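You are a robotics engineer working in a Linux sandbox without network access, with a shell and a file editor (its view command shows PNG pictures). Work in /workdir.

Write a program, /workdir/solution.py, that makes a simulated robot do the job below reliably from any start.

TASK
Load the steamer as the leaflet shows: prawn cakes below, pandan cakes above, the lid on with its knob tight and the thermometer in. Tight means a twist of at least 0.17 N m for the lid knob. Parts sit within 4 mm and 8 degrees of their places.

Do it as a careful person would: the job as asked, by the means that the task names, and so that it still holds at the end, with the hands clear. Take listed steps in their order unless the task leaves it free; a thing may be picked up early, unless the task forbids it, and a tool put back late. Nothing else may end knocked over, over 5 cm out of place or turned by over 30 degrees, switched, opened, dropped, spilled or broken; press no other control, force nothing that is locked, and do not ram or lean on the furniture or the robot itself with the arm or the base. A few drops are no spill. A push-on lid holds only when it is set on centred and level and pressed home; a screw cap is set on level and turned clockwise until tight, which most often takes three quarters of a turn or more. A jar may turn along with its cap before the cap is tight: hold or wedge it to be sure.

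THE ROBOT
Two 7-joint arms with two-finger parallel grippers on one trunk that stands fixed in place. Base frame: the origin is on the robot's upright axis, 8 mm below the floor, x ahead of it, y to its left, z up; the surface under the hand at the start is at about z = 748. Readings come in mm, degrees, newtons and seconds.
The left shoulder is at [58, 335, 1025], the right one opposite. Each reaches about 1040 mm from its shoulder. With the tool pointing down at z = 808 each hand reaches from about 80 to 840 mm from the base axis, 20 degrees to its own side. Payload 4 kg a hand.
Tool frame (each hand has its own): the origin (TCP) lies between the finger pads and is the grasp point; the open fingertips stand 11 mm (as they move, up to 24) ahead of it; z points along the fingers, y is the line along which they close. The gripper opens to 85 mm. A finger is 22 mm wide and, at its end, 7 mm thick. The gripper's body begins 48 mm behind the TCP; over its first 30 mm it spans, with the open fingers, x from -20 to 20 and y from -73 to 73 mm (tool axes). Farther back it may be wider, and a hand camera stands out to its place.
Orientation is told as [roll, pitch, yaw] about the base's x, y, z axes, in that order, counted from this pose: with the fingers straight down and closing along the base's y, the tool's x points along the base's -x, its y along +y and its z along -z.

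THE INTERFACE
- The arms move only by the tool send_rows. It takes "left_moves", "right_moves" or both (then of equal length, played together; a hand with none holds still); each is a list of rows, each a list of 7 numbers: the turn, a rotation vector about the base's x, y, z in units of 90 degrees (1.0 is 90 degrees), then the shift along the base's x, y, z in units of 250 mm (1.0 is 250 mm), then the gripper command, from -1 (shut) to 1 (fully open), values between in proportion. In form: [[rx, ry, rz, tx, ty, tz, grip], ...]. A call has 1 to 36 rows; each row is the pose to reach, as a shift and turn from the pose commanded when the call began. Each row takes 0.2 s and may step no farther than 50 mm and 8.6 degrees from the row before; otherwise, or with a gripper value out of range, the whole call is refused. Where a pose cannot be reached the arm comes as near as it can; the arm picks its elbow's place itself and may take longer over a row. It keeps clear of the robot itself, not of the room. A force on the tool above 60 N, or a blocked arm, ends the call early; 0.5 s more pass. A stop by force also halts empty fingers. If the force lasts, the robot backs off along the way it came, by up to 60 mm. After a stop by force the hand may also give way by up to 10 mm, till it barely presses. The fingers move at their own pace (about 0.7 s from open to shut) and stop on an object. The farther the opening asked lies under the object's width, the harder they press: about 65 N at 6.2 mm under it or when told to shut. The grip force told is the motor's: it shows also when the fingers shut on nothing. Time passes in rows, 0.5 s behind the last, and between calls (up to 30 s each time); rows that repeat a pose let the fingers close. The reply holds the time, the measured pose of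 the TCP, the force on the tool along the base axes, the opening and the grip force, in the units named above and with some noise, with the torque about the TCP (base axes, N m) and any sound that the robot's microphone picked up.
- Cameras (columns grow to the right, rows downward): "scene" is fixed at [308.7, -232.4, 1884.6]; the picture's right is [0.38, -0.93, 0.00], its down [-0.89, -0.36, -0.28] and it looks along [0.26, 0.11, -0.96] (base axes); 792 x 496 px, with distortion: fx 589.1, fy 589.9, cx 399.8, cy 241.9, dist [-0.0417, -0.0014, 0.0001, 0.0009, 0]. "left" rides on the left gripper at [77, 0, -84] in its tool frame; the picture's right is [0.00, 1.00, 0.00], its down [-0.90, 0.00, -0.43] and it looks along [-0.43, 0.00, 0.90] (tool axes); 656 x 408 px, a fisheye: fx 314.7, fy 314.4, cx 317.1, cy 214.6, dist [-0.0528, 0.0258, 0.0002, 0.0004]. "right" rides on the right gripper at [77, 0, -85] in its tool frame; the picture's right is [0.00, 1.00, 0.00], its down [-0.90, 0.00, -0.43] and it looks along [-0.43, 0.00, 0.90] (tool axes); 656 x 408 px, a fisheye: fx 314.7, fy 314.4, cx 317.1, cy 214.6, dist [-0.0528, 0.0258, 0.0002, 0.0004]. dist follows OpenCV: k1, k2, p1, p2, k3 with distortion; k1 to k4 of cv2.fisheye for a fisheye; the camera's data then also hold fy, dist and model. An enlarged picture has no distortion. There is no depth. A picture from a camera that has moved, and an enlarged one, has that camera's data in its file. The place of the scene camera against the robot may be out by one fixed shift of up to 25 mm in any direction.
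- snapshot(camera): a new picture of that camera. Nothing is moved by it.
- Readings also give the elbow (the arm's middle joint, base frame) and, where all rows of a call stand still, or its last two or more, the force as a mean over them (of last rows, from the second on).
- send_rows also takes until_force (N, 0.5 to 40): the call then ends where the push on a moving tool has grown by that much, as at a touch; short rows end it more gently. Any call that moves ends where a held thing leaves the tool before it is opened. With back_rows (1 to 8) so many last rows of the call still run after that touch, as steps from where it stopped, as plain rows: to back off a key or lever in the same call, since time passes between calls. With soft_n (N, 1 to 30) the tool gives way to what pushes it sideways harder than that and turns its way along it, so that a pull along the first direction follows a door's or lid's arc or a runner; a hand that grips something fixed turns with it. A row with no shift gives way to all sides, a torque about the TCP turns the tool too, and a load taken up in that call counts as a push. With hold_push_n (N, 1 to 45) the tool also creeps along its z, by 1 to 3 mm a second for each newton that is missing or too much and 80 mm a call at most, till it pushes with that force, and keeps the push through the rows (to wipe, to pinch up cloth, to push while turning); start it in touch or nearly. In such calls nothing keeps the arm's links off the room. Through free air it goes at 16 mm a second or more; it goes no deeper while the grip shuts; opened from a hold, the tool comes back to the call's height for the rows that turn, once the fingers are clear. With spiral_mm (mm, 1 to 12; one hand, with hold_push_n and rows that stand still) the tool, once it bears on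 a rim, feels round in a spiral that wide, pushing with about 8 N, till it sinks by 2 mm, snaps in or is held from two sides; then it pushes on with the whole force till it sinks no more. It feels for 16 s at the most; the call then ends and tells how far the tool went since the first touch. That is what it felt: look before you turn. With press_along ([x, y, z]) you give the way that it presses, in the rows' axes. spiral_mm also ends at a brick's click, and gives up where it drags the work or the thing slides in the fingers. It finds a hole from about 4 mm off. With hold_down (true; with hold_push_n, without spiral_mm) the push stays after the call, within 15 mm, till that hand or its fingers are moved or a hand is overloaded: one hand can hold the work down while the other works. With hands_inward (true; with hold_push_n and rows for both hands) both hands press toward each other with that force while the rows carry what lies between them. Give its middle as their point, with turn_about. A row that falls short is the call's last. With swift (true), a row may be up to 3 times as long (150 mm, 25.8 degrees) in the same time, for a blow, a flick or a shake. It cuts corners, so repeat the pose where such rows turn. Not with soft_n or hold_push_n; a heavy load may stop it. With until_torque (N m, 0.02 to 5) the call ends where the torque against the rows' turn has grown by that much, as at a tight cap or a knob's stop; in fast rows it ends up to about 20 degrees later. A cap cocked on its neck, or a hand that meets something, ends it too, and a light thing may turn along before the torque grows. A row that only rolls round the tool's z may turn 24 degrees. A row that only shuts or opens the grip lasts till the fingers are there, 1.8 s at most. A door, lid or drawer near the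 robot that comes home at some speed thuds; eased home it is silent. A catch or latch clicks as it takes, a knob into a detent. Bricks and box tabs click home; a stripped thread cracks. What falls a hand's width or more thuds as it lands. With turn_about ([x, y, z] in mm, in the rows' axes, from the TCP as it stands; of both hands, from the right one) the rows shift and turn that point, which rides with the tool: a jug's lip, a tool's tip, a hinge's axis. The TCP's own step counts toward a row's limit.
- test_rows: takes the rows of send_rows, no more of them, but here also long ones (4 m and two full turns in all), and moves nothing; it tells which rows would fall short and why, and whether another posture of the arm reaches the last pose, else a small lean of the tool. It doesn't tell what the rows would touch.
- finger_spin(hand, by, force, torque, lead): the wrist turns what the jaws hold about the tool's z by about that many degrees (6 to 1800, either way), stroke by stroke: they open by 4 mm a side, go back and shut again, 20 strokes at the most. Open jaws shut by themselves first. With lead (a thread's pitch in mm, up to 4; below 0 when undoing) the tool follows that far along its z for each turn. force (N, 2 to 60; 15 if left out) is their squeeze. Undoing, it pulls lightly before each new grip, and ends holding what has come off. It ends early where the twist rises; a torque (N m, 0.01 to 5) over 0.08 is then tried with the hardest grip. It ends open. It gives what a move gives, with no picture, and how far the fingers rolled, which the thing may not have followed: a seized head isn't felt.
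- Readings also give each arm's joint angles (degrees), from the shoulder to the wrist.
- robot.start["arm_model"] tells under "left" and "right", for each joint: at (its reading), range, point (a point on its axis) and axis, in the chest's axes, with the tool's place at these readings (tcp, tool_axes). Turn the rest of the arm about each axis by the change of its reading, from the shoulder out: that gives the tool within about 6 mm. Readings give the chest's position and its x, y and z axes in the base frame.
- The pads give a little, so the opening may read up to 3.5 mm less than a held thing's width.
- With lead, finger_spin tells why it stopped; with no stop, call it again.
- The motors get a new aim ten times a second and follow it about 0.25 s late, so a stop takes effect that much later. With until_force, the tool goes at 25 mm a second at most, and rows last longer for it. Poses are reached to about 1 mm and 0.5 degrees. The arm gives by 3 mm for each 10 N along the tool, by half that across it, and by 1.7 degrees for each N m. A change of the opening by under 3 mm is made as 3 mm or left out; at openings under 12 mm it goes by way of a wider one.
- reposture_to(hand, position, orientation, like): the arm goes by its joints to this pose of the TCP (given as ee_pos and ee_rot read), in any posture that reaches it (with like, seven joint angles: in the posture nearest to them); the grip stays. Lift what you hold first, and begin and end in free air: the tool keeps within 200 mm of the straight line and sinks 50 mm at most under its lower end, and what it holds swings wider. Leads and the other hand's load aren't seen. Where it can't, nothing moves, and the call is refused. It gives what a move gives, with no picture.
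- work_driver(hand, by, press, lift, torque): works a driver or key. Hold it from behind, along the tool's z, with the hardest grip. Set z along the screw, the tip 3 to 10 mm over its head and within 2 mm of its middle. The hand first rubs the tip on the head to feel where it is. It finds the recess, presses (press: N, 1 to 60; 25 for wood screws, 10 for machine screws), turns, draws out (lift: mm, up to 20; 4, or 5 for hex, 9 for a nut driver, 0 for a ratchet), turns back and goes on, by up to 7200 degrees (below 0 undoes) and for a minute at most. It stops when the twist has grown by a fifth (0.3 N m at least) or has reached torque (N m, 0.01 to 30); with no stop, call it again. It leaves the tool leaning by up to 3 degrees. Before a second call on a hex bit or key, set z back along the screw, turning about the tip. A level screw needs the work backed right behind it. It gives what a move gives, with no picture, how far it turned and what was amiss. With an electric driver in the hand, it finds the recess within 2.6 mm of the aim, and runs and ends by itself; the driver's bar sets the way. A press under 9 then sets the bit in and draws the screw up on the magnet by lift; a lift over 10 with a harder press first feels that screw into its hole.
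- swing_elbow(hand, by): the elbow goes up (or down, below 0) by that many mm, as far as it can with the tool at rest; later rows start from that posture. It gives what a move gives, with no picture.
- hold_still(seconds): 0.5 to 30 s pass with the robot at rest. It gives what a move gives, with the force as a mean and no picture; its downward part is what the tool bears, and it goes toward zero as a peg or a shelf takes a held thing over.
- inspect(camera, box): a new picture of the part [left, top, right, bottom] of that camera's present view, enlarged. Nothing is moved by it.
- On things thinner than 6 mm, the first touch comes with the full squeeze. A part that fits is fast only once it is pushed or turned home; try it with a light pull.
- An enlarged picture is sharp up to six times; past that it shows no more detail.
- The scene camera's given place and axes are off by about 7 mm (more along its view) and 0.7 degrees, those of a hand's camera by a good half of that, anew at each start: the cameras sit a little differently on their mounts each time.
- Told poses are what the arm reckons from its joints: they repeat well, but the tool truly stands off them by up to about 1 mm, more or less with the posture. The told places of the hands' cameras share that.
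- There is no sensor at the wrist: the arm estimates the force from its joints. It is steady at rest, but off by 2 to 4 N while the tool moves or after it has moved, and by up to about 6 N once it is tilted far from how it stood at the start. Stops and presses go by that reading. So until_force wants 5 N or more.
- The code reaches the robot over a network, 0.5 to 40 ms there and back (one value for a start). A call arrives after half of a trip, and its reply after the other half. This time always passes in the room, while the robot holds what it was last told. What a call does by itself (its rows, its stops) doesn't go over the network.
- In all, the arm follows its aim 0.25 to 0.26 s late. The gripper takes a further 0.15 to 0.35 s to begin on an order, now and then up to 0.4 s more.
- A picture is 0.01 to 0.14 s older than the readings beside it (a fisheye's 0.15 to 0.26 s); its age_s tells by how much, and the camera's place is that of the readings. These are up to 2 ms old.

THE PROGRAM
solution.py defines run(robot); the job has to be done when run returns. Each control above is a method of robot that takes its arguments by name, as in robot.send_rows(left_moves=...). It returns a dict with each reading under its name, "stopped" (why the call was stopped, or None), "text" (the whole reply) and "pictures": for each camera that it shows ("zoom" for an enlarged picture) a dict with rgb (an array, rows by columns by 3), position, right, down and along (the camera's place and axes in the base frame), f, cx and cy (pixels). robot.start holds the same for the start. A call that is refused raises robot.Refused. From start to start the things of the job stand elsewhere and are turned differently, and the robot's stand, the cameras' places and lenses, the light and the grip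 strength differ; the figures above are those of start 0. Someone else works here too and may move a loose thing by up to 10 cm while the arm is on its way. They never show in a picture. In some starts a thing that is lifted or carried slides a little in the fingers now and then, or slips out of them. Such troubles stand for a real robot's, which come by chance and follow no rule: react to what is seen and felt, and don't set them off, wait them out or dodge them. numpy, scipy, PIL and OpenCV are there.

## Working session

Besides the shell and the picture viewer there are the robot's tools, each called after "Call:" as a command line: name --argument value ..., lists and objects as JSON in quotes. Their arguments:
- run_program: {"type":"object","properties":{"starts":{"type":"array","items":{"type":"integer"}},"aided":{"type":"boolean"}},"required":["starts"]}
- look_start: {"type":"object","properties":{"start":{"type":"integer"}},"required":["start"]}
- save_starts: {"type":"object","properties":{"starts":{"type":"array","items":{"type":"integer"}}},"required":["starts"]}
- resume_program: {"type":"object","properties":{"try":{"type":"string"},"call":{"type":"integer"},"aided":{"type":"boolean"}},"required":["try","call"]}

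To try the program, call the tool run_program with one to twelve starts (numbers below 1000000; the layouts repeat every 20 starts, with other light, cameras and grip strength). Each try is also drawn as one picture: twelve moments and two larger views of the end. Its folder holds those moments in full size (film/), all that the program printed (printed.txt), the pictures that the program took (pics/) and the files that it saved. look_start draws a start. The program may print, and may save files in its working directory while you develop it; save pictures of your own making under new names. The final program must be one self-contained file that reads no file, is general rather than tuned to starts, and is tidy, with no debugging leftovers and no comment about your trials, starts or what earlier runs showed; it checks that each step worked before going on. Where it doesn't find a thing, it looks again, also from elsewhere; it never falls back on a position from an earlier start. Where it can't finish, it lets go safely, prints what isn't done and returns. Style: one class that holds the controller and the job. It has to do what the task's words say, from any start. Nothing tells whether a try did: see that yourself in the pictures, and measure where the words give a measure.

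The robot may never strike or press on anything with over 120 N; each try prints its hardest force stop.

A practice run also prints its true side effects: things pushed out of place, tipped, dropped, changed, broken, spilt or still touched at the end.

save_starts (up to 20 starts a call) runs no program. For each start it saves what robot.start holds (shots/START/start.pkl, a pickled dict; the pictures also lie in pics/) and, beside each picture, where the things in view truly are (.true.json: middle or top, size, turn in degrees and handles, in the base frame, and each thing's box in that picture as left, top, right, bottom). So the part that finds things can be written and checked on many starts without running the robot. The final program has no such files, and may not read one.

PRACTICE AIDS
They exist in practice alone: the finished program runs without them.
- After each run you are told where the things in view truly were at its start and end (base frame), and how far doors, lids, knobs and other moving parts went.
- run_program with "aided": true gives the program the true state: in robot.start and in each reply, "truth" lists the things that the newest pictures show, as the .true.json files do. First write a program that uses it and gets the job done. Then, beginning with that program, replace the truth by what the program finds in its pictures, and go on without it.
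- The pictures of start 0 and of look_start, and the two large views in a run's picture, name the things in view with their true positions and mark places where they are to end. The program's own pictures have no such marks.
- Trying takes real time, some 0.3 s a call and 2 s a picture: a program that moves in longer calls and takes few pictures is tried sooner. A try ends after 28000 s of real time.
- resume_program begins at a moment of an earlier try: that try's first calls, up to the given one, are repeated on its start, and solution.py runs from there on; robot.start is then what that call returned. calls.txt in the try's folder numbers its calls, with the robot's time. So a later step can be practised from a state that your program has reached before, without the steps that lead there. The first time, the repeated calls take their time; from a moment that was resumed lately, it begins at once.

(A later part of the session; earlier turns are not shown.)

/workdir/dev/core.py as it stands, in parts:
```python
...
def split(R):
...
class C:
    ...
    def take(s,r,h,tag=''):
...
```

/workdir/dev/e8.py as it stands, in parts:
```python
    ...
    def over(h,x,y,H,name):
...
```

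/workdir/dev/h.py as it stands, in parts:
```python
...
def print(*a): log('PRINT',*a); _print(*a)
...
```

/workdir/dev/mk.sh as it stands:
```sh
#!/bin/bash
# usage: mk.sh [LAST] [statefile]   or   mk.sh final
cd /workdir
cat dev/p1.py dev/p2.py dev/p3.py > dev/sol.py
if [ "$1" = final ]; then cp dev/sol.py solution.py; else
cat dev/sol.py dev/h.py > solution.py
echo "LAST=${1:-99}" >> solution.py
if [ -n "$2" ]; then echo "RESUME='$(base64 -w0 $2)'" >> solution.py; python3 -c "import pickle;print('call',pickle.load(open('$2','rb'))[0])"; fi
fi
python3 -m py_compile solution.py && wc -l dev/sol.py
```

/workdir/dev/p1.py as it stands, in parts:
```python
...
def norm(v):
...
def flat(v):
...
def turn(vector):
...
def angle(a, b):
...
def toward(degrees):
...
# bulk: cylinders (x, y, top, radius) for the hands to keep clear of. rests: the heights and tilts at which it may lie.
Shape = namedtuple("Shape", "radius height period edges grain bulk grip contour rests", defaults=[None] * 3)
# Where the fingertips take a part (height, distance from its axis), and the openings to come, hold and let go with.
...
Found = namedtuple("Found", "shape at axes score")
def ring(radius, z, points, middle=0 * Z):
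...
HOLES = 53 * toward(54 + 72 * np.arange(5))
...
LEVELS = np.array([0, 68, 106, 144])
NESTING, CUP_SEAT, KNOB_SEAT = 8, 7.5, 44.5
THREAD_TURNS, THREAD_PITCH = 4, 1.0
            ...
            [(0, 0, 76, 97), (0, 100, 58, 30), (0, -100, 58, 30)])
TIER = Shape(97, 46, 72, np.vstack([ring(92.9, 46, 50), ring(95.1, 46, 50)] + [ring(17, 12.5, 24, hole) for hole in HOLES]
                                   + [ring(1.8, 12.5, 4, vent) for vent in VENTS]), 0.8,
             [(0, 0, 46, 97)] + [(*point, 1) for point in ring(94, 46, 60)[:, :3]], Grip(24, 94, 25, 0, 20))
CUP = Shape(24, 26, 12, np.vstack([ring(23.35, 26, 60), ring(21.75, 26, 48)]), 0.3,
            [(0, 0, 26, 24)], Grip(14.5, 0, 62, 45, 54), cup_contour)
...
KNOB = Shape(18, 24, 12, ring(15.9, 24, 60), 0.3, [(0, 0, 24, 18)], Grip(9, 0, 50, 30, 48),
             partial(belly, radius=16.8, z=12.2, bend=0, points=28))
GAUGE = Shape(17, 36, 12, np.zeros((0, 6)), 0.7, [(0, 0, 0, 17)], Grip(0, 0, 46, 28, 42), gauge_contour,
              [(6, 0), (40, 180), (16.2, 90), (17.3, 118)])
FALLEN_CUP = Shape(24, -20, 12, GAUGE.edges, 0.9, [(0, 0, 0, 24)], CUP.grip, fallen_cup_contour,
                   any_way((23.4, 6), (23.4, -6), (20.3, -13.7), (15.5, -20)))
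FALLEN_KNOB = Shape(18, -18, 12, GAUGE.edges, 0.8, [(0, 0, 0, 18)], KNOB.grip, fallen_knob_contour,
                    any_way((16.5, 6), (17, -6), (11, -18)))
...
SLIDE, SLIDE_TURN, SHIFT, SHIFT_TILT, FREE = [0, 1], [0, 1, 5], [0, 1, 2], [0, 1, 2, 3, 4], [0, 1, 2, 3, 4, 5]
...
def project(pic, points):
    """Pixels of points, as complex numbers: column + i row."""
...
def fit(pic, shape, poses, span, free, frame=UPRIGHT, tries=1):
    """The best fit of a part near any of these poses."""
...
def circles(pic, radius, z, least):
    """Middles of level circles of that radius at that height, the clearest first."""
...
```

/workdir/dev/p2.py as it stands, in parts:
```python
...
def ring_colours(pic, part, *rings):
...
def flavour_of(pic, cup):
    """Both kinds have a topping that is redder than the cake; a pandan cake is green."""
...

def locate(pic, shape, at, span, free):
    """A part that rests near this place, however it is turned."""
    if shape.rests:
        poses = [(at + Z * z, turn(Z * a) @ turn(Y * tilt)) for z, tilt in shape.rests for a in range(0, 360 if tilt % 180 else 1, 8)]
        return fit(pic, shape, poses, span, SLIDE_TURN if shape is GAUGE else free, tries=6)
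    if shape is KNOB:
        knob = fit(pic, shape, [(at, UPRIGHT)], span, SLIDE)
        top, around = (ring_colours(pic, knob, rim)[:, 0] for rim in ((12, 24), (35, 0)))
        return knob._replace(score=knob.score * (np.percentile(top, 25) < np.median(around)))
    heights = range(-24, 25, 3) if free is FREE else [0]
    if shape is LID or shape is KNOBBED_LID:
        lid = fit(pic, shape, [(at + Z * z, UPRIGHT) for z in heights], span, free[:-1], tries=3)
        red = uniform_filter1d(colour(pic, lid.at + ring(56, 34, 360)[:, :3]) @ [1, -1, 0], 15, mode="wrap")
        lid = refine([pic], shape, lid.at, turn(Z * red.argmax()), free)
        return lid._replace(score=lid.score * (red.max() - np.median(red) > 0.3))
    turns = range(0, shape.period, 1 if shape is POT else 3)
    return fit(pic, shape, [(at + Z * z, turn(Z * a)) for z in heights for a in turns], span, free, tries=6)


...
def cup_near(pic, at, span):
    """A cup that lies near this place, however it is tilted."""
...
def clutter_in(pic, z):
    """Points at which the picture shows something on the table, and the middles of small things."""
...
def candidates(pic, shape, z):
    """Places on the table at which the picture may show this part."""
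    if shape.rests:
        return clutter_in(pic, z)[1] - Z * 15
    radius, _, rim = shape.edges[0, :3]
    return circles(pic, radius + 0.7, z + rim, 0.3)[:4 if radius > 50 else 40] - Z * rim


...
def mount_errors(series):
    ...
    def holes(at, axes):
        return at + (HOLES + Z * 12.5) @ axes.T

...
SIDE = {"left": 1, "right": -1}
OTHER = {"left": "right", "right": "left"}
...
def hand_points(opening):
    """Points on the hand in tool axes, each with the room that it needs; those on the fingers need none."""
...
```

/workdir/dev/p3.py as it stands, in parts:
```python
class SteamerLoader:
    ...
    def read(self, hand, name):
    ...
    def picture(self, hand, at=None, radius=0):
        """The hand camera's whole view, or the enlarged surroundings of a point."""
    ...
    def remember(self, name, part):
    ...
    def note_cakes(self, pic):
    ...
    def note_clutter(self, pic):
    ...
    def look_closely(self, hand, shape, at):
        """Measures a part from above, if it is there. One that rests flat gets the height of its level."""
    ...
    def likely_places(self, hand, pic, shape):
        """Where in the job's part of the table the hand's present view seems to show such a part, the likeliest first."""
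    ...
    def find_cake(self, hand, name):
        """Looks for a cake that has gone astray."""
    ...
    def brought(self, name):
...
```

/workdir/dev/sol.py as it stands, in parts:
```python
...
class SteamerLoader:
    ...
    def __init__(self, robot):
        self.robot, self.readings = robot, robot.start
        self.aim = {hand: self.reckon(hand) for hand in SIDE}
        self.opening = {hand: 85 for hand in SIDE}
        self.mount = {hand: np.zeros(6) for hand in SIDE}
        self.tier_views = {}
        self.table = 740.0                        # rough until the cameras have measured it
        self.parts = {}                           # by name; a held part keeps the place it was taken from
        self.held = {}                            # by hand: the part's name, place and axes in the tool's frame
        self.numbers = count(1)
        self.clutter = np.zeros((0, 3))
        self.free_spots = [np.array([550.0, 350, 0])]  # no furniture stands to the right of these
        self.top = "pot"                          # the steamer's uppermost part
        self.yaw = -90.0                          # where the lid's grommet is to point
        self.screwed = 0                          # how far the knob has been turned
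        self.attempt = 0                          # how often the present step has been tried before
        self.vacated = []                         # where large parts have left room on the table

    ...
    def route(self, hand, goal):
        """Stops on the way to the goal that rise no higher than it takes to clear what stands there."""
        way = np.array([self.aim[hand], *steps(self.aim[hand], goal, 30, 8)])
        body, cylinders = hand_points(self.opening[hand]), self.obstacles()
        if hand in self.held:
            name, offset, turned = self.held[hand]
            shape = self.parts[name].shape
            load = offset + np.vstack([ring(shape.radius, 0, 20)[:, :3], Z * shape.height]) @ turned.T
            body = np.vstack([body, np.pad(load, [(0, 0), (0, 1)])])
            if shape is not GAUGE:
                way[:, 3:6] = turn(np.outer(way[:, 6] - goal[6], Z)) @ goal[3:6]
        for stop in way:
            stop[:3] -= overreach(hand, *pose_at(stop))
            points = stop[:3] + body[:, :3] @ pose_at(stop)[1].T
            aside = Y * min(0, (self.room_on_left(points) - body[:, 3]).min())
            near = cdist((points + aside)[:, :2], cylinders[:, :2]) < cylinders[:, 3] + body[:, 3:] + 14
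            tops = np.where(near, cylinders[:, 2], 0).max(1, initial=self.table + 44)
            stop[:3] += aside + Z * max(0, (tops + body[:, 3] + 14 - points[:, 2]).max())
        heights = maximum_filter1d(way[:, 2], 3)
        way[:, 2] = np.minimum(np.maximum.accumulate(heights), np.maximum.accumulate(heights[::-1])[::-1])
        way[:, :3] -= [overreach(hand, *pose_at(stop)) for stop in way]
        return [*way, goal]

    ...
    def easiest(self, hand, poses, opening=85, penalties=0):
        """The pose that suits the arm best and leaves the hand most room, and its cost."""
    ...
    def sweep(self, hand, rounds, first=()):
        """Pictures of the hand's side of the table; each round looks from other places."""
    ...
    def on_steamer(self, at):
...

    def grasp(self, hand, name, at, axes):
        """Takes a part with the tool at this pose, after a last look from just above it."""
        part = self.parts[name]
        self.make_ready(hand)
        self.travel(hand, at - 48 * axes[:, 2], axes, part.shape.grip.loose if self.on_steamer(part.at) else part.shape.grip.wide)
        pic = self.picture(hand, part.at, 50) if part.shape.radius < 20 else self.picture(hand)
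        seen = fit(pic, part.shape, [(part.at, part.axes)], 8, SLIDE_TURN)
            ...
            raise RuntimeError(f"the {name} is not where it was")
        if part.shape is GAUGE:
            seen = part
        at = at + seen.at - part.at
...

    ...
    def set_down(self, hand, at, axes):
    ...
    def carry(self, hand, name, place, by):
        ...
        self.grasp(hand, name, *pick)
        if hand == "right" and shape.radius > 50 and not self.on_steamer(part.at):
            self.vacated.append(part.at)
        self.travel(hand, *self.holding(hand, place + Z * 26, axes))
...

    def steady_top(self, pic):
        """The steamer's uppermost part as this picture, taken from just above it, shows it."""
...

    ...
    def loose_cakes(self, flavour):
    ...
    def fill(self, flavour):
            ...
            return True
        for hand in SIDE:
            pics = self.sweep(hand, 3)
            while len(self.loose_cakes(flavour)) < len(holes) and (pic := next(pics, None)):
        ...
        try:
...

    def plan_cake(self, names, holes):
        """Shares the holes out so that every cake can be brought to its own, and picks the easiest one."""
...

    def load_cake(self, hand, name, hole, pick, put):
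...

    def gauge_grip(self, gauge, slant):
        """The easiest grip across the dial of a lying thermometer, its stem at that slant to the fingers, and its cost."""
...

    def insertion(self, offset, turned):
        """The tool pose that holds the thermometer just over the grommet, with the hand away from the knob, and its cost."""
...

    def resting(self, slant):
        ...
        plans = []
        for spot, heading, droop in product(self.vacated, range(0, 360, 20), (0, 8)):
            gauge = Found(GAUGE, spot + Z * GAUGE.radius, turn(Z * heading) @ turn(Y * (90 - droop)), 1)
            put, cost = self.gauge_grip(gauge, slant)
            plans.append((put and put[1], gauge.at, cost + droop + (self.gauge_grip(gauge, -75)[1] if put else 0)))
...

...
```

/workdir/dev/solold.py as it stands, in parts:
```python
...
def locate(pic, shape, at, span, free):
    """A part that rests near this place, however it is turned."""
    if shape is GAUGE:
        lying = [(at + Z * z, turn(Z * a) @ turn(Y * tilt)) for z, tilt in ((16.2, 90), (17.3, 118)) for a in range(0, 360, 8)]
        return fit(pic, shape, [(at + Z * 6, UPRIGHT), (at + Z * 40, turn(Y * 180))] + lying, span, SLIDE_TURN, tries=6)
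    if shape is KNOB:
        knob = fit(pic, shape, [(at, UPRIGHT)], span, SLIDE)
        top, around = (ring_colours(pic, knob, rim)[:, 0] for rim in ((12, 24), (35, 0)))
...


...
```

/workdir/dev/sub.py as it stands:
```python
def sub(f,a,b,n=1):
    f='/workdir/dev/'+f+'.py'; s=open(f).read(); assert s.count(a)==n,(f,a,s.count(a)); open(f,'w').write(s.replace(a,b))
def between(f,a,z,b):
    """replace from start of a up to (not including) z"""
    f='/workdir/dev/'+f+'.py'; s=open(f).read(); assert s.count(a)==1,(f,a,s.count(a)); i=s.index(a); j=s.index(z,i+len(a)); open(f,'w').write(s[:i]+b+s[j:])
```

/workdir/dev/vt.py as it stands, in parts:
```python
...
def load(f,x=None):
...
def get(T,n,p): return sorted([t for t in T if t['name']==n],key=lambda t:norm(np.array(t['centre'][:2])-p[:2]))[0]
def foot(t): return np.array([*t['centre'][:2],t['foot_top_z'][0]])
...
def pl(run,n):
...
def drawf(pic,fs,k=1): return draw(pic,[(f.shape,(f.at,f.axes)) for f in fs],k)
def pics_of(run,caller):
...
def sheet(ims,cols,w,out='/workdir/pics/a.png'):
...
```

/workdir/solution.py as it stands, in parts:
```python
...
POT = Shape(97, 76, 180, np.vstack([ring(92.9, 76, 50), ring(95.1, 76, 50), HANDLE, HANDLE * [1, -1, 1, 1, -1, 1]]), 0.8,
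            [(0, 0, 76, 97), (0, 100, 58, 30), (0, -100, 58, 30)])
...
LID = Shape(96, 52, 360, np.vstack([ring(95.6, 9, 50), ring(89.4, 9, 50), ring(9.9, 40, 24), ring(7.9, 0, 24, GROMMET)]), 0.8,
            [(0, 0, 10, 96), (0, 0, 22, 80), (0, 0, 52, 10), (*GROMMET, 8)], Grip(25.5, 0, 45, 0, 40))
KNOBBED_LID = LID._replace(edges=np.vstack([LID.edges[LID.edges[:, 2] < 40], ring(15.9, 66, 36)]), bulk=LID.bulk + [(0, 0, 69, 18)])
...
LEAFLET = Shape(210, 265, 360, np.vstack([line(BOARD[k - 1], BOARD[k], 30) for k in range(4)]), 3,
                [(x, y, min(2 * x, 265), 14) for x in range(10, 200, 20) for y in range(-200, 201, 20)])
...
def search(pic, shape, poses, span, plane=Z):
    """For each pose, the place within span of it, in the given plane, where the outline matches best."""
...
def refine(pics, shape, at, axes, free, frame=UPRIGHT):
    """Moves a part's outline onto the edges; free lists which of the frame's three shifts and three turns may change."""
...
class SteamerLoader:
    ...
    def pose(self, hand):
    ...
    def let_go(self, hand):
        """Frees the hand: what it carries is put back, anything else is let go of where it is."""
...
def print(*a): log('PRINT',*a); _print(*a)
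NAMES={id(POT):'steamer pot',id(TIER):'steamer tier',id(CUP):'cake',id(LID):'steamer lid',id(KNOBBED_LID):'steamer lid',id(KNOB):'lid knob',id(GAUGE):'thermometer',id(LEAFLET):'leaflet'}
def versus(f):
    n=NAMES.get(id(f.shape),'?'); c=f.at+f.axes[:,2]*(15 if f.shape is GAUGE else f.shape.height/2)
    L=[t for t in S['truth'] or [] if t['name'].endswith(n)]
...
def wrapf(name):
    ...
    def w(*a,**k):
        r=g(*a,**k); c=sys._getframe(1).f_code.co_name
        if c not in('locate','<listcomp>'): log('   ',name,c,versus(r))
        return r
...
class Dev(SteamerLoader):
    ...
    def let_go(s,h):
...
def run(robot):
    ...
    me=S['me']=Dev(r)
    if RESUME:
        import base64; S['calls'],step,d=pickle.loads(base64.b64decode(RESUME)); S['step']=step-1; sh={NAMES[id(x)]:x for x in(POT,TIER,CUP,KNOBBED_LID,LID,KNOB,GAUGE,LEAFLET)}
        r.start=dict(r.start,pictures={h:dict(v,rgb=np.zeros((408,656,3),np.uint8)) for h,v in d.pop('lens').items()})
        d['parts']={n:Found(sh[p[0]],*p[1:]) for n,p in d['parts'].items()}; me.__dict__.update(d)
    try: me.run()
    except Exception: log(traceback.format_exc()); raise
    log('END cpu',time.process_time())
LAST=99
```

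View /workdir/pics/a.png

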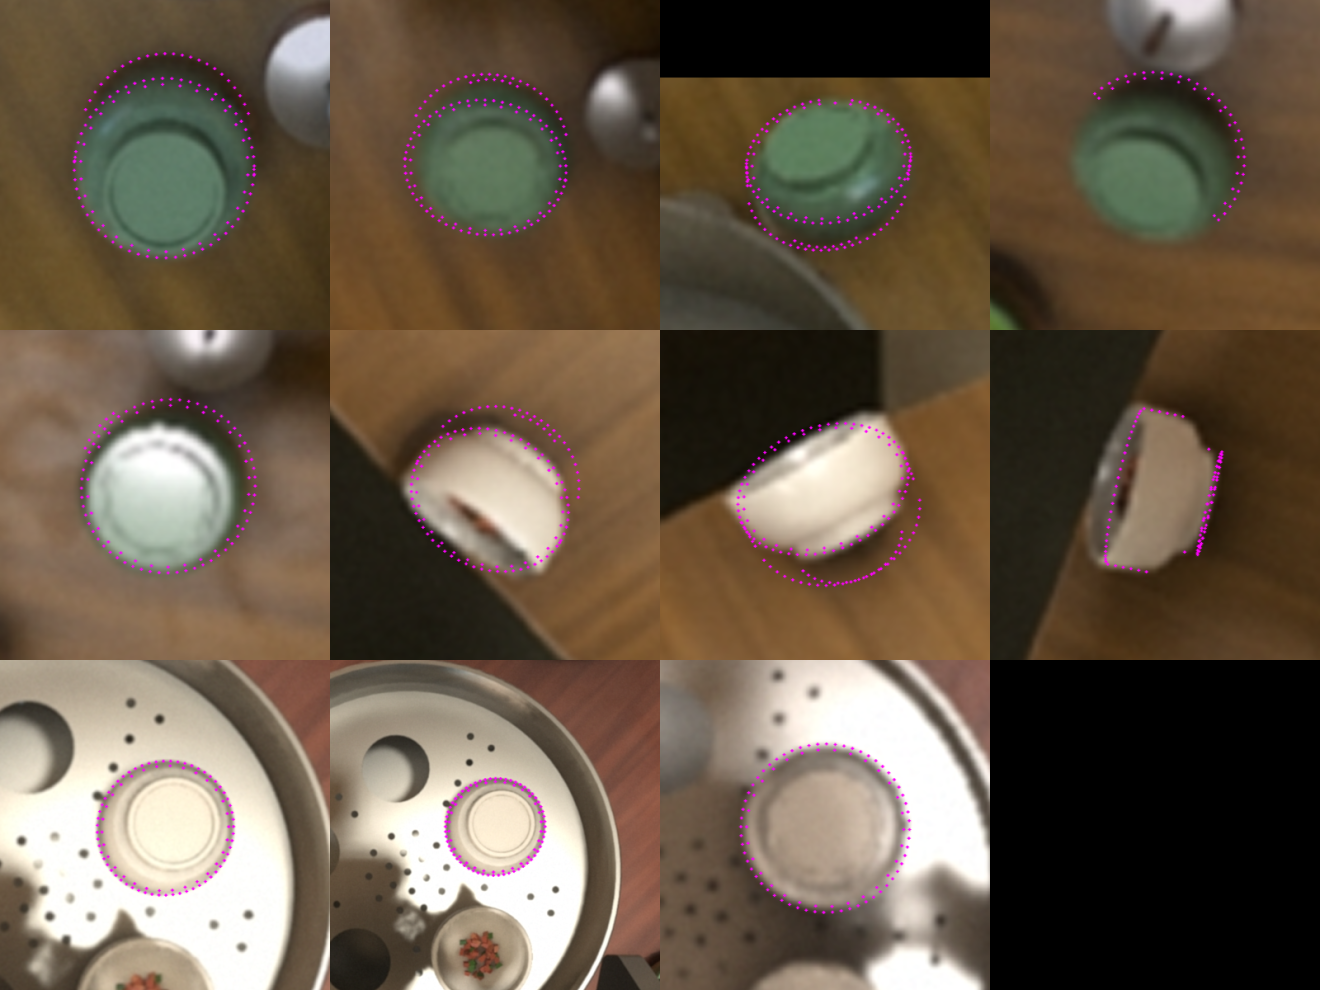

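```bash
cd /workdir && sed -n '1,3p;98,102p' runs/043_start308/calls.txt | cut -c1-200; for s in 304 308 318 309; do for k in 4 5 6 7 8; do python3 -c "
import pickle,os
f='runs/043_start$s/state$k.pkl'
if os.path.exists(f):
    c,k,d=pickle.load(open(f,'rb')); print($s,k,c,end=' | ')"; done; echo; done
```

```text
1 5.0 s send_rows
2 6.1 s send_rows
3 7.7 s reposture_to
98 181.4 s send_rows
99 182.7 s send_rows
100 184.2 s send_rows
101 185.1 s send_rows
102 186.1 s send_rows
304 4 67 | 304 5 137 | 304 6 156 | 304 7 882 | 
308 4 66 | 308 5 719 | 
318 4 74 | 318 5 976 | 
309 4 66 | 309 5 137 | 309 6 156 | 309 7 227 | 309 8 248 | 
```

```bash
cd /workdir/dev && cat > v1.py <<'E'
from vt import *
ims=[]
for run,ns in (('043_start304',(53,55,61,65,68)),('043_start308',(38,40,43)),('043_start318',(36,37,38))):
    for n in ns:
        p=pl(run,n); T=[t for t in p['truth'] if 'cake' in t['name'] and t['tilt']>20]
        c=np.array(T[0]['centre'],float)
        z=p['table'] if run[-2:]!='18' else p['top'][0][2]+12.5
        C=circles(p,23.3,z+14,0.25); d=norm(flat(C-c)) if len(C) else np.array([99])
        at=flat(c)+Z*z+[4,-5,0]; sh=FALLEN_CUP._replace(grain=0.5); F=[]
        for h,tilt in sh.rests:
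            F.append(fit(p,sh,[(at+Z*h,turn(Z*a)@turn(Y*tilt)) for a in range(0,360 if tilt%180 else 1,8)],15,SLIDE_TURN if p.get('model')=='fisheye' else FREE,tries=2))
        print(run[-3:],n,'cand',d.argmin(),len(C),'%.0f'%d.min(),T[0]['tilt'],' '.join('%.0f/%.0f:%.0f'%(angle(f.axes[:,2],Z),angle(f.axes[:,2],p['position']-f.at),f.score*100) for f in F))
        f=max([f for f in F if abs(angle(f.axes[:,2],Z)-T[0]['tilt'])<15],key=lambda f:f.score); print('     ',f.at-7*f.axes[:,2]-c,f.at[2]-z)
        k=int(max(1,400/(90*p['f']/norm(c-p['position'])))); im=cv2.copyMakeBorder(drawf(p,[f],k),200,200,200,200,0); u=project(p,c)*k
        ims.append(im[int(u.imag):int(u.imag)+400,int(u.real):int(u.real)+400])
sheet(ims,4,330)
E
python3 v1.py
```

```text
304 53 cand 4 20 2 180 1/27:91 1/27:91 28/10:83 29/10:81 55/26:75 65/45:66 89/109:48 105/129:52 115/138:50 138/141:62 157/174:66 167/166:76 178/152:81
      [-0.78  0.   -1.8 ] 2.728841030395074
304 55 cand 6 38 3 180 0/18:79 15/33:78 30/12:80 45/39:68 60/55:56 75/58:49 90/94:44 105/122:44 120/116:48 135/126:50 150/151:63 165/170:70 180/162:75
      [-0.66  2.29  1.48] 6.0
304 61 cand 4 43 1 180 0/40:85 15/35:87 30/24:78 45/10:75 60/32:81 75/35:84 90/50:61 105/129:57 120/154:58 135/144:65 150/169:70 165/155:78 180/140:87
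      [ 0.07 -0.83  1.48] 6.0
304 65 cand 2 24 7 180 0/30:80 15/15:86 30/9:88 45/15:82 60/31:79 75/47:73 90/120:58 105/90:33 120/145:50 135/167:56 150/176:74 165/158:62 180/150:77
      [0.9  1.51 1.48] 6.0
304 68 cand 6 25 4 180 0/12:69 15/10:75 30/20:74 45/34:66 60/48:59 75/63:56 90/92:44 105/118:49 120/133:53 135/148:60 150/162:66 165/173:74 180/167:62
      [2.89 4.43 1.48] 5.999999999999886
308 38 cand 4 13 5 54 0/24:62 15/33:68 30/6:57 45/66:64 60/37:55 75/95:57 90/111:60 105/127:36 120/101:60 135/147:50 150/147:49 165/165:48 180/156:43
      [ 1.79 -0.65  0.57] 25.10229073212247
308 40 cand 5 17 8 54 0/32:60 15/30:65 30/58:71 45/73:57 60/91:49 75/104:55 90/119:41 105/133:42 120/93:24 135/160:48 150/169:56 165/163:49 180/149:50
      [ 0.01 -0.17  0.57] 25.10229073212247
308 43 cand 3 16 7 54 0/20:62 15/33:69 30/41:62 45/66:65 60/80:70 75/95:70 90/110:61 105/126:42 120/100:63 135/152:53 150/156:46 165/176:43 180/161:38
      [ 1.92 -2.61  1.34] 24.430315696824096
318 36 cand 1 14 1 180 13/7:86 14/7:88 14/7:87 35/28:82 50/41:70 68/58:54 83/88:28 104/103:36 137/147:60 151/146:64 157/146:67 166/175:70 179/168:79
      [-0.37  0.16  0.18] 6.092386036972471
318 37 cand 1 5 1 180 7/4:89 10/8:89 18/10:88 42/31:54 53/44:61 69/59:45 90/98:23 103/102:37 135/139:53 153/143:66 156/146:66 167/177:71 179/168:88
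      [-0.43  0.28  0.24] 6.153374673244343
318 38 cand 0 26 1 180 0/1:84 15/15:82 30/31:68 45/44:64 60/61:53 75/74:37 90/91:40 105/105:52 120/120:49 135/136:61 150/151:67 165/166:65 180/179:65
      [0.32 0.43 0.09] 6.0
```

View /workdir/pics/a.png

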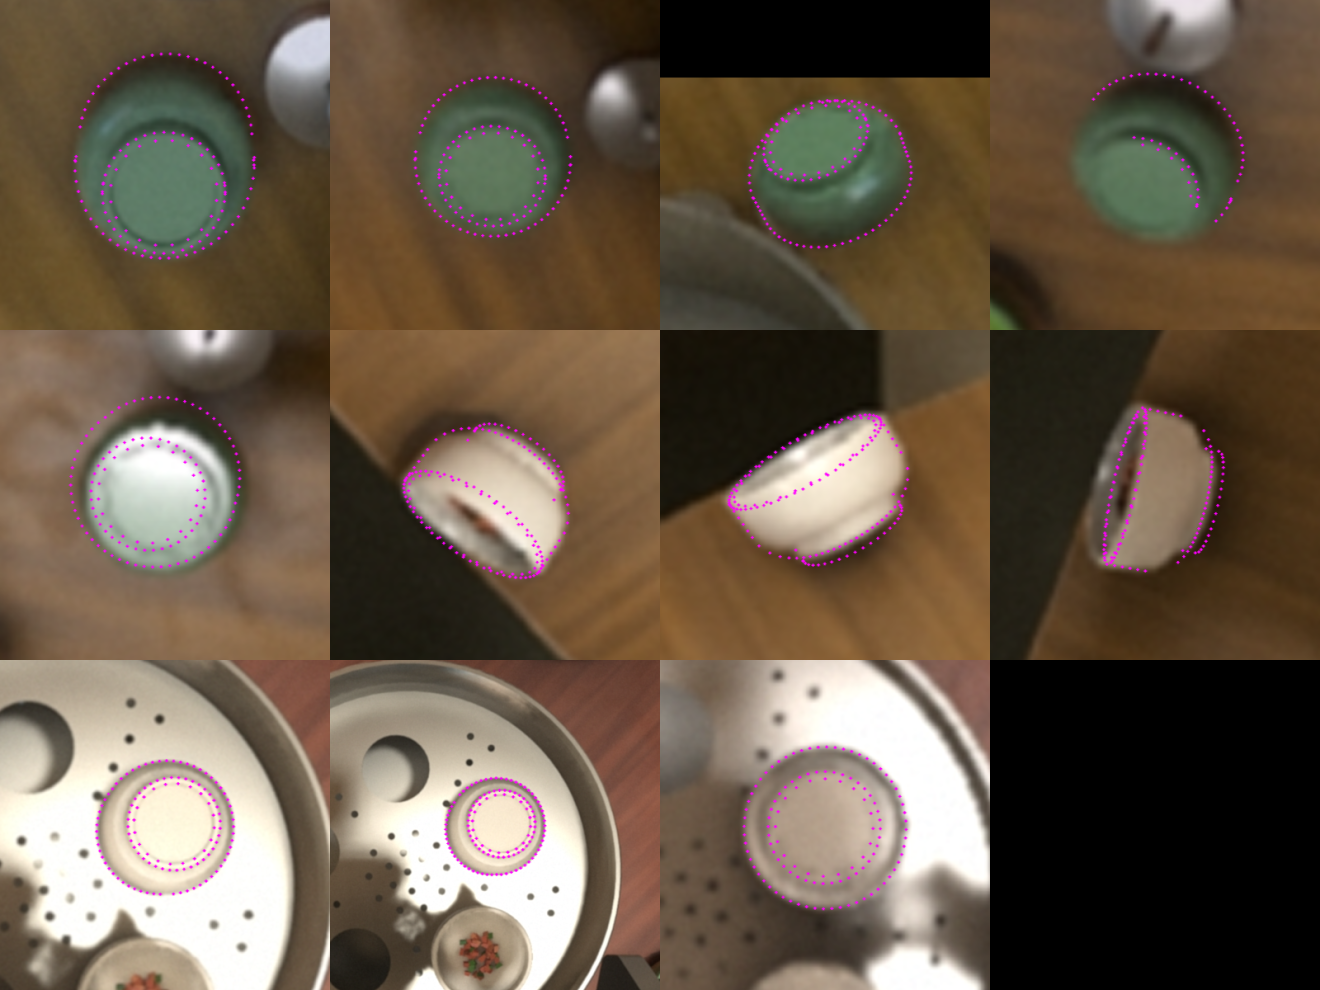

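```bash
cd /workdir/dev && cat > ed.py <<'E'
from sub import *
sub('p1','GAUGE.edges, 0.9,','GAUGE.edges, 0.5,')
sub('p1','GAUGE.edges, 0.8,','GAUGE.edges, 0.5,')
between('p2','def locate(','    if shape is KNOB:','''def lying(at, rests):
    return [(at + Z * z, turn(Z * a) @ turn(Y * tilt)) for z, tilt in rests for a in range(0, 360 if tilt % 180 else 1, 8)]


def looks_right(pic, part):
    """A cup that is open toward the camera shows its topping, and the knob is darker than what is around it."""
    if part.shape is FALLEN_CUP:
        turned_away = angle(part.axes[:, 2], pic["position"] - part.at) > 70
        return turned_away or bool(flavour_of(pic, part._replace(at=foot_of(part))))
    middle = part._replace(at=part.at + Z * 24 * (part.shape is KNOB), axes=UPRIGHT)
    top, around = (ring_colours(pic, middle, rim)[:, 0] for rim in ((12, 0), (35, -24)))
    return np.percentile(top, 25) < np.median(around)


def foot_of(fallen):
    return fallen.at + fallen.shape.height * fallen.axes[:, 2]


def locate(pic, shape, at, span, free):
    """A part that rests near this place, however it is turned."""
    if shape is GAUGE:
        return fit(pic, shape, lying(at, shape.rests), span, SLIDE_TURN, tries=6)
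    if shape.radius < 50:
        fits = [fit(pic, shape, lying(at, [rest]), span, free, tries=2) for rest in shape.rests]
        fits = fits or [fit(pic, shape, [(at, UPRIGHT)], span, SLIDE)]
        return max((f._replace(score=f.score * looks_right(pic, f)) for f in fits), key=lambda f: f.score)
''')
between('p2','    if shape is KNOB:\n        knob =','    heights = range(-24','')
sub('p1','defaults=[None] * 3','defaults=[None, None, ()]')
between('p2','''    if shape.rests:
        return clutter_in''','    radius, _, rim','''    if shape is GAUGE:
        return clutter_in(pic, z)[1] - Z * 15
    if shape.rests:
        return circles(pic, shape.radius - 0.7, z + 14, 0.25) - Z * 14
''')
sub('p3','''        self.vacated = []                         # where''','''        self.vacated = {hand: [] for hand in SIDE}  # where''')
sub('p3','''            if shape is not GAUGE:
                way''','''            if not shape.rests:
                way''')
sub('p3','''        if part.shape is GAUGE:
            seen = part''','''        if part.shape.rests:
            seen = part''')
sub('p3','''        if hand == "right" and shape.radius > 50 and not self.on_steamer(part.at):
            self.vacated.append(part.at)''','''        if shape.radius > 50 and not self.on_steamer(part.at):
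            self.vacated[hand].append(part.at)''')
between('p3','    def gauge_grip(','    def insertion(','')
sub('p3','product(self.vacated, ','product(self.vacated["right"], ')
sub('p3','self.gauge_grip(gauge,','self.grip_across("right", gauge,',3)
sub('p3','''    def steady_top(self, pic):''','''    def grip_across(self, hand, part, slant):
        """The easiest grip across the width of a lying part, its axis at that slant to the fingers, and its cost."""
        floor = self.parts[self.top].at[2] + PLATE if self.on_steamer(part.at) else self.table
        poses, body = [], hand_points(part.shape.grip.loose)
        for roll in range(0, 360, 6):
            axes = part.axes @ turn(Z * roll) @ turn(Y * -slant)
            at, up = part.at - 14 * axes[:, 2], Z - axes[2, 1] * axes[:, 1]
            if angle(axes[:, 2], -Z) < 51 and abs(axes[2, 1]) < 0.45:
                lowest = (at + body[body[:, 3] == 0, :3] @ axes.T)[:, 2].min()
                poses.append((at + up / up[2] * max(0, floor + 3 - lowest), axes))
        penalties = [(angle(axes[:, 2], -Z) / 12) ** 2 + (axes[2, 1] / 0.07) ** 2 for _, axes in poses]
        return self.easiest(hand, poses, self.opening_for(part), penalties) if poses else (None, np.inf)

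    def set_upright(self, name):
        """Sets a fallen part on the table, as nearly upright as a hand can turn it. Returns that hand."""
        part, plans = self.parts[name], []
        heights, tilts = np.transpose(part.shape.rests)
        for hand in SIDE:
            spots = self.vacated[hand] + [part.at] * (not self.on_steamer(part.at))
            if not spots or SIDE[hand] * (self.middle() - part.at[1]) > 150:
                continue
            picks = {slant: self.grip_across(hand, part, slant) for slant in range(-180, 180, 5)}
            for lean in range(-50, 66, 5):
                poses = [(flat(spot) + Z * (self.table + heights[0]) - 14 * axes[:, 2], axes)
                         for spot in spots for axes in (tool(a, lean) for a in range(0, 360, 15))]
                put, more = self.easiest(hand, poses, part.shape.grip.wide)
                for slant, (pick, cost) in picks.items():
                    plans.append((cost + more + (angle(put[1] @ turn(Y * slant) @ Z, Z) / 9) ** 2, hand, pick, put))
        _, hand, pick, (at, axes) = min(plans, key=lambda plan: plan[0])
        self.grasp(hand, name, *pick)
        turned = axes @ self.held[hand][2]
        self.set_down(hand, flat(at + 14 * axes[:, 2]) + Z * (self.table + np.interp(angle(turned[:, 2], Z), tilts, heights)), turned)
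        return hand

    def steady_top(self, pic):''')
sub('p3','''    def grasp(self, hand, name, at, axes):''','''    def opening_for(self, part):
        return part.shape.grip.loose if self.on_steamer(part.at) else part.shape.grip.wide

    def grasp(self, hand, name, at, axes):''')
sub('p3','axes, part.shape.grip.loose if self.on_steamer(part.at) else part.shape.grip.wide)','axes, self.opening_for(part))')
sub('p1','NESTING, CUP_SEAT, KNOB_SEAT = 8, 7.5, 44.5','NESTING, PLATE, CUP_SEAT, KNOB_SEAT = 8, 12.5, 7.5, 44.5')
sub('p1','ring(17, 12.5, 24, hole)','ring(17, PLATE, 24, hole)')
sub('p1','ring(1.8, 12.5, 4, vent)','ring(1.8, PLATE, 4, vent)')
sub('p2','HOLES + Z * 12.5','HOLES + Z * PLATE')
between('p3','''        for hand in SIDE:
            pics = self.sweep(hand, 3)''','''    def plan_cake(''','''        self.find_cakes("left", flavour)
        names = self.loose_cakes(flavour)
        if not names:
            raise RuntimeError(f"no more {flavour} cakes are to be seen")
        fallen = [name for name in names if self.parts[name].shape is FALLEN_CUP]
        hand, name, *plan = self.plan_upright(fallen[0]) if fallen else self.plan_cake(names, holes)
        self.astray = hand, name
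        if fallen:
            return self.set_upright(hand, name, *plan)
        self.load_cake(hand, name, *plan)
        self.astray = None

''')
E
echo skip
```

```text
skip
```

```bash
cd /workdir/dev && python3 - <<'E'
s=open('ed.py').read()
i=s.index("between('p3','''        for hand in SIDE:\n            pics = self.sweep(hand, 3)")
s=s[:i].replace(' Returns that hand.','').replace('        return hand\n','')
s+='''
between('p3','    def loose_cakes(','    def plan_cake(',\'\'\'    def lacks(self, flavour):
        return sum(flavour in name for name in self.parts) < len(HOLES)

    def add_cake(self, kind, cup):
        self.remember(f"{kind} cake {next(self.numbers)}", cup)

    def fill(self, flavour):
        """Sets one more cake in the top tier, or first stands up one that has fallen over."""
        self.find_cakes(flavour)
        tier = self.parts[self.top]
        loaded = [part.at for name, part in self.parts.items() if name.startswith("loaded")]
        holes = [hole for hole in (HOLES + Z * CUP_SEAT) @ tier.axes.T if all(norm(tier.at + hole - at) > 20 for at in loaded)]
        if not holes:
            return True
        names = [name for name in self.parts if name.startswith(flavour)]
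        if not names:
            raise RuntimeError(f"no more {flavour} cakes are to be seen")
        for self.handled in names:
            if self.parts[self.handled].shape is FALLEN_CUP:
                return self.set_upright(self.handled)
        hand, self.handled, *plan = self.plan_cake(names, holes)
        self.load_cake(hand, self.handled, *plan)

\'\'\')
between('p3','        cup = cup_near(pic, place, 9)','            raise RuntimeError(f"the {name} does not sit in its hole")','        if not seated(pic, place):\\n')
between('p3','    def find_cake(self','    def brought(',\'\'\'    def find_cakes(self, flavour):
        """Looks for the cakes that are not known; one that was handled but not loaded may now lie anywhere."""
        last = self.parts.pop(self.handled, None)
        near = "right" if last and last.at[1] < self.middle() else "left"
        if last:
            self.check_tier(near, flavour)
        for hand, first in ((near, [last.at] if last else []), (OTHER[near], [])):
            pics = self.sweep(hand, [self.attempt + 1], first)
            while self.lacks(flavour) and (pic := next(pics, None)):
                self.note_cakes(pic)
                cup = self.lacks(flavour) and self.spot(hand, pic, FALLEN_CUP)
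                if cup and angle(cup.axes[:, 2], Z) > 12:
                    self.add_cake(flavour, cup)
                    self.note_clutter(self.picture(hand))

    def check_tier(self, hand, flavour):
        """Notes anew which cakes sit in the top tier's holes, and which lie in it otherwise."""
        tier = self.examine(hand, self.top, TIER)
        pic, holes = self.picture(hand, tier.at + Z * 30, 110), HOLES @ tier.axes.T
        self.parts = {name: part for name, part in self.parts.items() if flavour not in name or not self.on_steamer(part.at)}
        taken = [place for place in tier.at + holes + Z * CUP_SEAT if seated(pic, place)]
        for place in taken:
            self.add_cake(f"loaded {flavour}", Found(CUP, place, UPRIGHT, 1))
        spots = tier.at + Z * PLATE + np.vstack([holes, -holes, 0 * Z]) if self.lacks(flavour) else []
        for cup in sorted((locate(pic, FALLEN_CUP, spot, 24, FREE) for spot in spots), key=lambda f: -f.score):
            if cup.score > 0.55 and self.lacks(flavour) and all(norm(cup.at - place - Z * 20) > 20 for place in taken):
                taken.append(cup.at - Z * 20)
                self.add_cake(flavour, cup if angle(cup.axes[:, 2], Z) > 12 else cup._replace(shape=CUP, at=foot_of(cup)))

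\'\'\')
between('p2','def cup_near(','def clutter_in(',\'\'\'def seated(pic, place):
    """Whether a cup stands level at this place."""
    tilts = [UPRIGHT] + [turn(tilt * toward(a)) for tilt in range(5, 41, 5) for a in np.arange(0, 360, 300 / tilt)]
    poses = [(place + Z * (17 + z) - 17 * axes[:, 2], axes) for axes in tilts for z in (0, 3)]
    fits = [fit(pic, CUP, some, 9, SHIFT_TILT, tries=8) for some in (poses[:1], poses)]
    cup = max(fits, key=lambda f: f.score - 0.004 * angle(f.axes[:, 2], Z))
    return cup.score > 0.4 and norm(flat(cup.at - place)) < 4 and angle(cup.axes[:, 2], Z) < 5 and bool(flavour_of(pic, cup))


\'\'\')
sub('p3',\'\'\'        changes = np.array([(0, 0, 0), (70, 50, -45), (-60, -40, 30)])[:rounds]\'\'\',\'\'\'        changes = np.take([(0, 0, 0), (70, 50, -45), (-60, -40, 30)], rounds, axis=0, mode="wrap")\'\'\')
sub('p3','self.sweep(hand, 1)]','self.sweep(hand, [0])]')
between('p3','    def examine(self','    def on_steamer(',\'\'\'    def spot(self, hand, pic, shape):
        """Such a part, if a closer look bears out that the picture shows one."""
        return next(filter(None, (self.look_closely(hand, shape, at) for at in self.likely_places(hand, pic, shape))), None)

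    def examine(self, hand, name, *shapes):
        """Measures a part of one of these shapes where it was last seen, or else searches the table for it."""
        last = self.parts.get(name)
        for shape in shapes:
            if part := last and self.look_closely(hand, shape, last.at):
                return self.remember(name, part)
        if name == self.top != "pot":
            raise RuntimeError(f"the {name} is not to be seen on the steamer")
        self.parts.pop(name, None)
        for number, shape in product(range(3), shapes):
            for pic in self.sweep(hand, [number], [last.at] if last and not number else []):
                if part := self.spot(hand, pic, shape):
                    return self.remember(name, part)
        raise RuntimeError(f"the {name} is nowhere to be seen")

\'\'\')
sub('p3',\'\'\'        self.examine("right", "knob", KNOB)
        self.note_clutter(self.picture("right"))
\'\'\',\'\'\'        knob = self.examine("right", "knob", *((KNOB, FALLEN_KNOB) if self.attempt else (KNOB,)))
        self.note_clutter(self.picture("right"))
        if knob.shape is FALLEN_KNOB:
            return self.set_upright("knob")
\'\'\')
sub('p3',\'\'\'        self.numbers = count(1)
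\'\'\',\'\'\'        self.numbers = count(1)
        self.handled = None                       # the cake that was last reached for
\'\'\')
'''
open('ed.py','w').write(s)
E
python3 ed.py && ./mk.sh && grep -n "def note_cakes" -A9 p3.py
```

```text
1368 dev/sol.py
214:    def note_cakes(self, pic):
215-        middles = circles(pic, 23.3, self.table + 26, 0.5)
216-        for middle in middles[~self.hidden(pic, middles, 3, 50)][:20]:
217-            cup = fit(pic, CUP, [(middle - Z * 26, UPRIGHT)], 3, SLIDE)
218-            plain = angle(Z, pic["position"] - middle) < 47 and in_sight(pic, middle + ring(20, 0, 12)[:, :3]).all()
219-            if plain and cup.score > 0.55 and flavour_of(pic, cup):
220-                known = [name for name, part in self.parts.items() if part.shape is CUP and norm(part.at - cup.at) < 40]
221-                self.remember(known[0] if known else f"{flavour_of(pic, cup)} cake {next(self.numbers)}", cup)
222-
223-    def note_clutter(self, pic):
```

```bash
cd /workdir/dev && cat > ed.py <<'E'
from sub import *
sub('p3','''                self.note_cakes(pic)
                cup = self.lacks(flavour) and self.spot(hand, pic, FALLEN_CUP)
                if cup and angle(cup.axes[:, 2], Z) > 12:
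                    self.add_cake(flavour, cup)
                    self.note_clutter(self.picture(hand))
''','''                cup = self.spot(hand, pic, FALLEN_CUP)
                if cup and angle(cup.axes[:, 2], Z) > 25:
                    self.add_cake(flavour, cup)
                    self.note_clutter(self.picture(hand))
                else:
                    self.note_cakes(pic)
''')
sub('h',"id(GAUGE):'thermometer',","id(GAUGE):'thermometer',id(FALLEN_CUP):' cake',id(FALLEN_KNOB):' knob',")
sub('h',"(15 if f.shape is GAUGE else f.shape.height/2)","(15 if f.shape is GAUGE else f.shape.height/2+3*(f.shape.height<0))")
sub('h',"if c not in('locate','<listcomp>')","if c not in('locate','<listcomp>') or name=='locate'")
between('h',"    if RESUME:","    try: me.run()","""    if RESUME:
        import base64; R=pickle.loads(base64.b64decode(RESUME))
        S['calls'],step,d=R if isinstance(R,tuple) else R[min(R,key=lambda t:abs(t-robot.start['time_s']))]
        S['step']=step-1; sh={NAMES[id(x)]:x for x in(POT,TIER,CUP,KNOBBED_LID,LID,KNOB,GAUGE,LEAFLET)}
        r.start=dict(r.start,pictures={h:dict(v,rgb=np.zeros((408,656,3),np.uint8)) for h,v in d.pop('lens').items()})
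        d['parts']={n:Found(sh[p[0]],*p[1:]) for n,p in d['parts'].items()}; me.__dict__.update(d)
        if 'last' in d: globals()['LAST']=d['last']
        if 'slipped' in d: h=d['slipped']; me.parts[me.handled]=me.parts[me.handled]._replace(at=me.pose(h)[0]-Z*35); me.let_go(h)
""")
E
python3 ed.py && cat > mkr.py <<'E'
"""mkr.py run:step:last[:call] ... [x*.py]"""
import sys,pickle,base64,re,os,numpy as np
os.system('/workdir/dev/mk.sh'); R={}; extra=''
for a in sys.argv[1:]:
    if a.endswith('.py'): extra+=open('/workdir/dev/'+a).read(); continue
    run,step,last,*call=a.split(':'); D=f'/workdir/runs/{run}/'
    c,k,d=pickle.load(open(D+f'state{step}.pkl','rb')); d['last']=int(last); d['tag']=run
    if isinstance(d['vacated'],list): d['vacated']={'right':d['vacated'],'left':[pickle.load(open(D+'state3.pkl','rb'))[2]['parts']['lower tier'][1]]}
    if call:
        G=[np.array(re.search(r'\[(.*?)\]',l)[1].split(),float) for l in open(D+'log.txt') if 'fit grasp cake' in l and c<int(l.split()[2][1:])<int(call[0])]
        N=[min(d['parts'],key=lambda n:np.linalg.norm(d['parts'][n][1]-g)) for g in G]
        for n in N[:-1]: d['parts'].pop(n)
        c=int(call[0]); d['handled']=N[-1]; d.pop('aim')
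        d['slipped']={'l':'left','r':'right'}[next(l.split()[3] for l in open(D+'log.txt') if f' #{c} ' in l)]
    t=float(open(D+'calls.txt').readlines()[c-1].split()[1]); R[t]=(c,k,d); print(run,'call',c,t)
open('/workdir/solution.py','a').write("RESUME='%s'\n"%base64.b64encode(pickle.dumps(R)).decode()+extra)
E
cd .. && python3 dev/mkr.py 043_start304:6:7:163 043_start308:4:5:100 043_start318:4:5:95; cat > dev/v2.py <<'E'
from vt import *
for d in sorted(glob.glob('/workdir/runs/043*')+glob.glob('/workdir/runs/035*'))[int(sys.argv[1])::2]:
    run=d.split('/')[-1]; out=[]
    for n in pics_of(run,'load_cake'):
        p=pl(run,n)
        if p.get('model')=='fisheye': continue
        T=[t for t in p['truth'] if 'cake' in t['name'] and t['centre'][2]>p['top'][0][2]]
        t=min(T,key=lambda t:norm(flat(t['centre']-p['hand'][0])))
        c=refine([p],CUP,foot(t),UPRIGHT,SHIFT_TILT); out.append('.' if flavour_of(p,c) else 'X%d'%n)
    print(run,''.join(out),flush=True)
E
cd dev; (python3 v2.py 0 & python3 v2.py 1; wait)
```

```text
1369 dev/sol.py
043_start304 call 163 288.7
043_start308 call 100 184.2
043_start318 call 95 186.1
035_start300 ..........
035_start301 ..........
035_start303 ...........
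035_start304 ..........
035_start307 ..........
035_start305 ..........
035_start309 ..........
035_start308 ..........
035_start311 ..........
035_start310 ..........
035_start317 ..........
035_start312 ..........
043_start304 .........
043_start302 ..........
043_start308 ....
043_start309 ..........
043_start310 ..........
043_start313 ..........
043_start318 ...
043_start314 ........../workdir/dev/mkr.py:16: DeprecationWarning: Pickle, copy, and deepcopy support will be removed from itertools in Python 3.14.
  open('/workdir/solution.py','a').write("RESUME='%s'\n"%base64.b64encode(pickle.dumps(R)).decode()+extra)
```

Call:
resume_program --try "043_start308" --call 100 --aided true

```text
start 308: the program ran to its end; ended at 2086 s after 639 calls; force stops 0; side effects: none; picture: runs/044_start308/film.png
truly, at the start (base frame, mm): steamer pot middle [526.0, -107.0, 778.0], turned -92.0 degrees; steamer tier middle [650.0, 151.0, 763.0], turned -107.0 degrees; prawn rice cake middle [409.0, 288.0, 753.0], turned -92.0 degrees; prawn rice cake middle [389.0, 50.0, 753.0], turned 114.0 degrees; prawn rice cake middle [469.0, 217.0, 753.0], turned -80.0 degrees; prawn rice cake middle [551.0, 364.0, 753.0], turned 41.0 degrees; prawn rice cake middle [385.0, 219.0, 753.0], turned 22.0 degrees; steamer tier middle [605.0, -335.0, 763.0], turned -92.0 degrees; pandan rice cake middle [470.0, 58.0, 753.0], turned -103.0 degrees; pandan rice cake middle [398.0, 361.0, 753.0], turned 63.0 degrees; pandan rice cake middle [485.0, 129.0, 753.0], turned -104.0 degrees; pandan rice cake middle [346.0, -148.0, 753.0], turned 22.0 degrees; pandan rice cake middle [461.0, -279.0, 753.0], turned -27.0 degrees; steamer lid middle [455.0, -579.0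, 766.0], turned -103.0 degrees; thermometer middle [650.0, -484.0, 750.0], turned 160.0 degrees; lid knob middle [372.0, -372.0, 752.0], turned -36.0 degrees
truly, at the end (base frame, mm): steamer pot middle [526.0, -107.0, 778.0], turned -92.0 degrees; steamer tier middle [525.0, -106.0, 831.0], turned -165.0 degrees; prawn rice cake middle [568.0, -76.0, 828.0], turned 10.0 degrees; prawn rice cake middle [507.0, -156.0, 828.0], turned 27.0 degrees; prawn rice cake middle [512.0, -55.0, 828.0], turned -143.0 degrees; prawn rice cake middle [545.0, 384.0, 760.0], turned 28.0 degrees; prawn rice cake middle [473.0, -104.0, 828.0], turned 36.0 degrees; steamer tier middle [605.0, -335.0, 763.0], turned -92.0 degrees; pandan rice cake middle [470.0, 58.0, 753.0], turned -103.0 degrees; pandan rice cake middle [398.0, 361.0, 753.0], turned 63.0 degrees; pandan rice cake middle [485.0, 129.0, 753.0], turned -104.0 degrees; pandan rice cake middle [346.0, -148.0, 753.0], turned 22.0 degrees; pandan rice cake middle [461.0, -279.0, 753.0], turned -27.0 degrees; steamer lid middle [455.0, -579.0, 766.0], turned -103.0 degrees; thermometer middle [650.0, -484.0, 750.0], turned 160.0 degrees; lid knob middle [372.0, -372.0, 752.0], turned -36.0 degrees
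Setback: the left arm does not get to its pose
Setback: the left arm does not get to its pose
Setback: the left arm does not get to its pose
Setback: the prawn cake 5 slipped out of the left hand
Setback: the left arm does not get to its pose
Setback: the left arm does not get to its pose
Setback: the left arm does not get to its pose
Setback: the left arm does not get to its pose
Setback: the left arm does not get to its pose
Setback: the left arm does not get to its pose
Setback: no more prawn cakes are to be seen
Not done: the prawn cakes
```

Call:
resume_program --try "043_start318" --call 95 --aided true

```text
start 318: the program ran to its end; ended at 414 s after 89 calls; force stops 0; side effects: none; picture: runs/045_start318/film.png
truly, at the start (base frame, mm): steamer pot middle [456.0, -115.0, 783.0], turned -95.0 degrees; steamer tier middle [541.0, 96.0, 768.0], turned -94.0 degrees; prawn rice cake middle [350.0, 253.0, 758.0], turned 25.0 degrees; prawn rice cake middle [366.0, 79.0, 758.0], turned 178.0 degrees; prawn rice cake middle [459.0, 279.0, 758.0], turned -149.0 degrees; prawn rice cake middle [281.0, -94.0, 758.0], turned -83.0 degrees; prawn rice cake middle [362.0, 340.0, 758.0], turned 115.0 degrees; steamer tier middle [532.0, -363.0, 768.0], turned -91.0 degrees; pandan rice cake middle [698.0, 199.0, 758.0], turned -100.0 degrees; pandan rice cake middle [384.0, 164.0, 758.0], turned -35.0 degrees; pandan rice cake middle [288.0, 143.0, 758.0], turned 34.0 degrees; pandan rice cake middle [276.0, -174.0, 758.0], turned 77.0 degrees; pandan rice cake middle [294.0, -271.0, 758.0], turned -59.0 degrees; steamer lid middle [355.0, -462.0, 771.0], turned -91.0 degrees; thermometer middle [488.0, -644.0, 762.0], turned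 -90.0 degrees; lid knob middle [647.0, -515.0, 757.0], turned -149.0 degrees
truly, at the end (base frame, mm): steamer pot middle [456.0, -115.0, 783.0], turned -95.0 degrees; steamer tier middle [456.0, -115.0, 836.0], turned -96.0 degrees; prawn rice cake middle [403.0, -109.0, 833.0], turned 30.0 degrees; prawn rice cake middle [496.0, -150.0, 833.0], turned 150.0 degrees; prawn rice cake middle [436.0, -164.0, 833.0], turned 109.0 degrees; prawn rice cake middle [502.0, -89.0, 833.0], turned 139.0 degrees; prawn rice cake middle [445.0, -63.0, 833.0], turned 97.0 degrees; steamer tier middle [532.0, -363.0, 768.0], turned -91.0 degrees; pandan rice cake middle [698.0, 199.0, 758.0], turned -100.0 degrees; pandan rice cake middle [384.0, 164.0, 758.0], turned -35.0 degrees; pandan rice cake middle [288.0, 143.0, 758.0], turned 34.0 degrees; pandan rice cake middle [276.0, -174.0, 758.0], turned 77.0 degrees; pandan rice cake middle [294.0, -271.0, 758.0], turned -59.0 degrees; steamer lid middle [355.0, -462.0, 771.0], turned -91.0 degrees; thermometer middle [488.0, -644.0, 762.0], turned -90.0 degrees; lid knob middle [647.0, -515.0, 757.0], turned -149.0 degrees
The steamer is loaded.
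```

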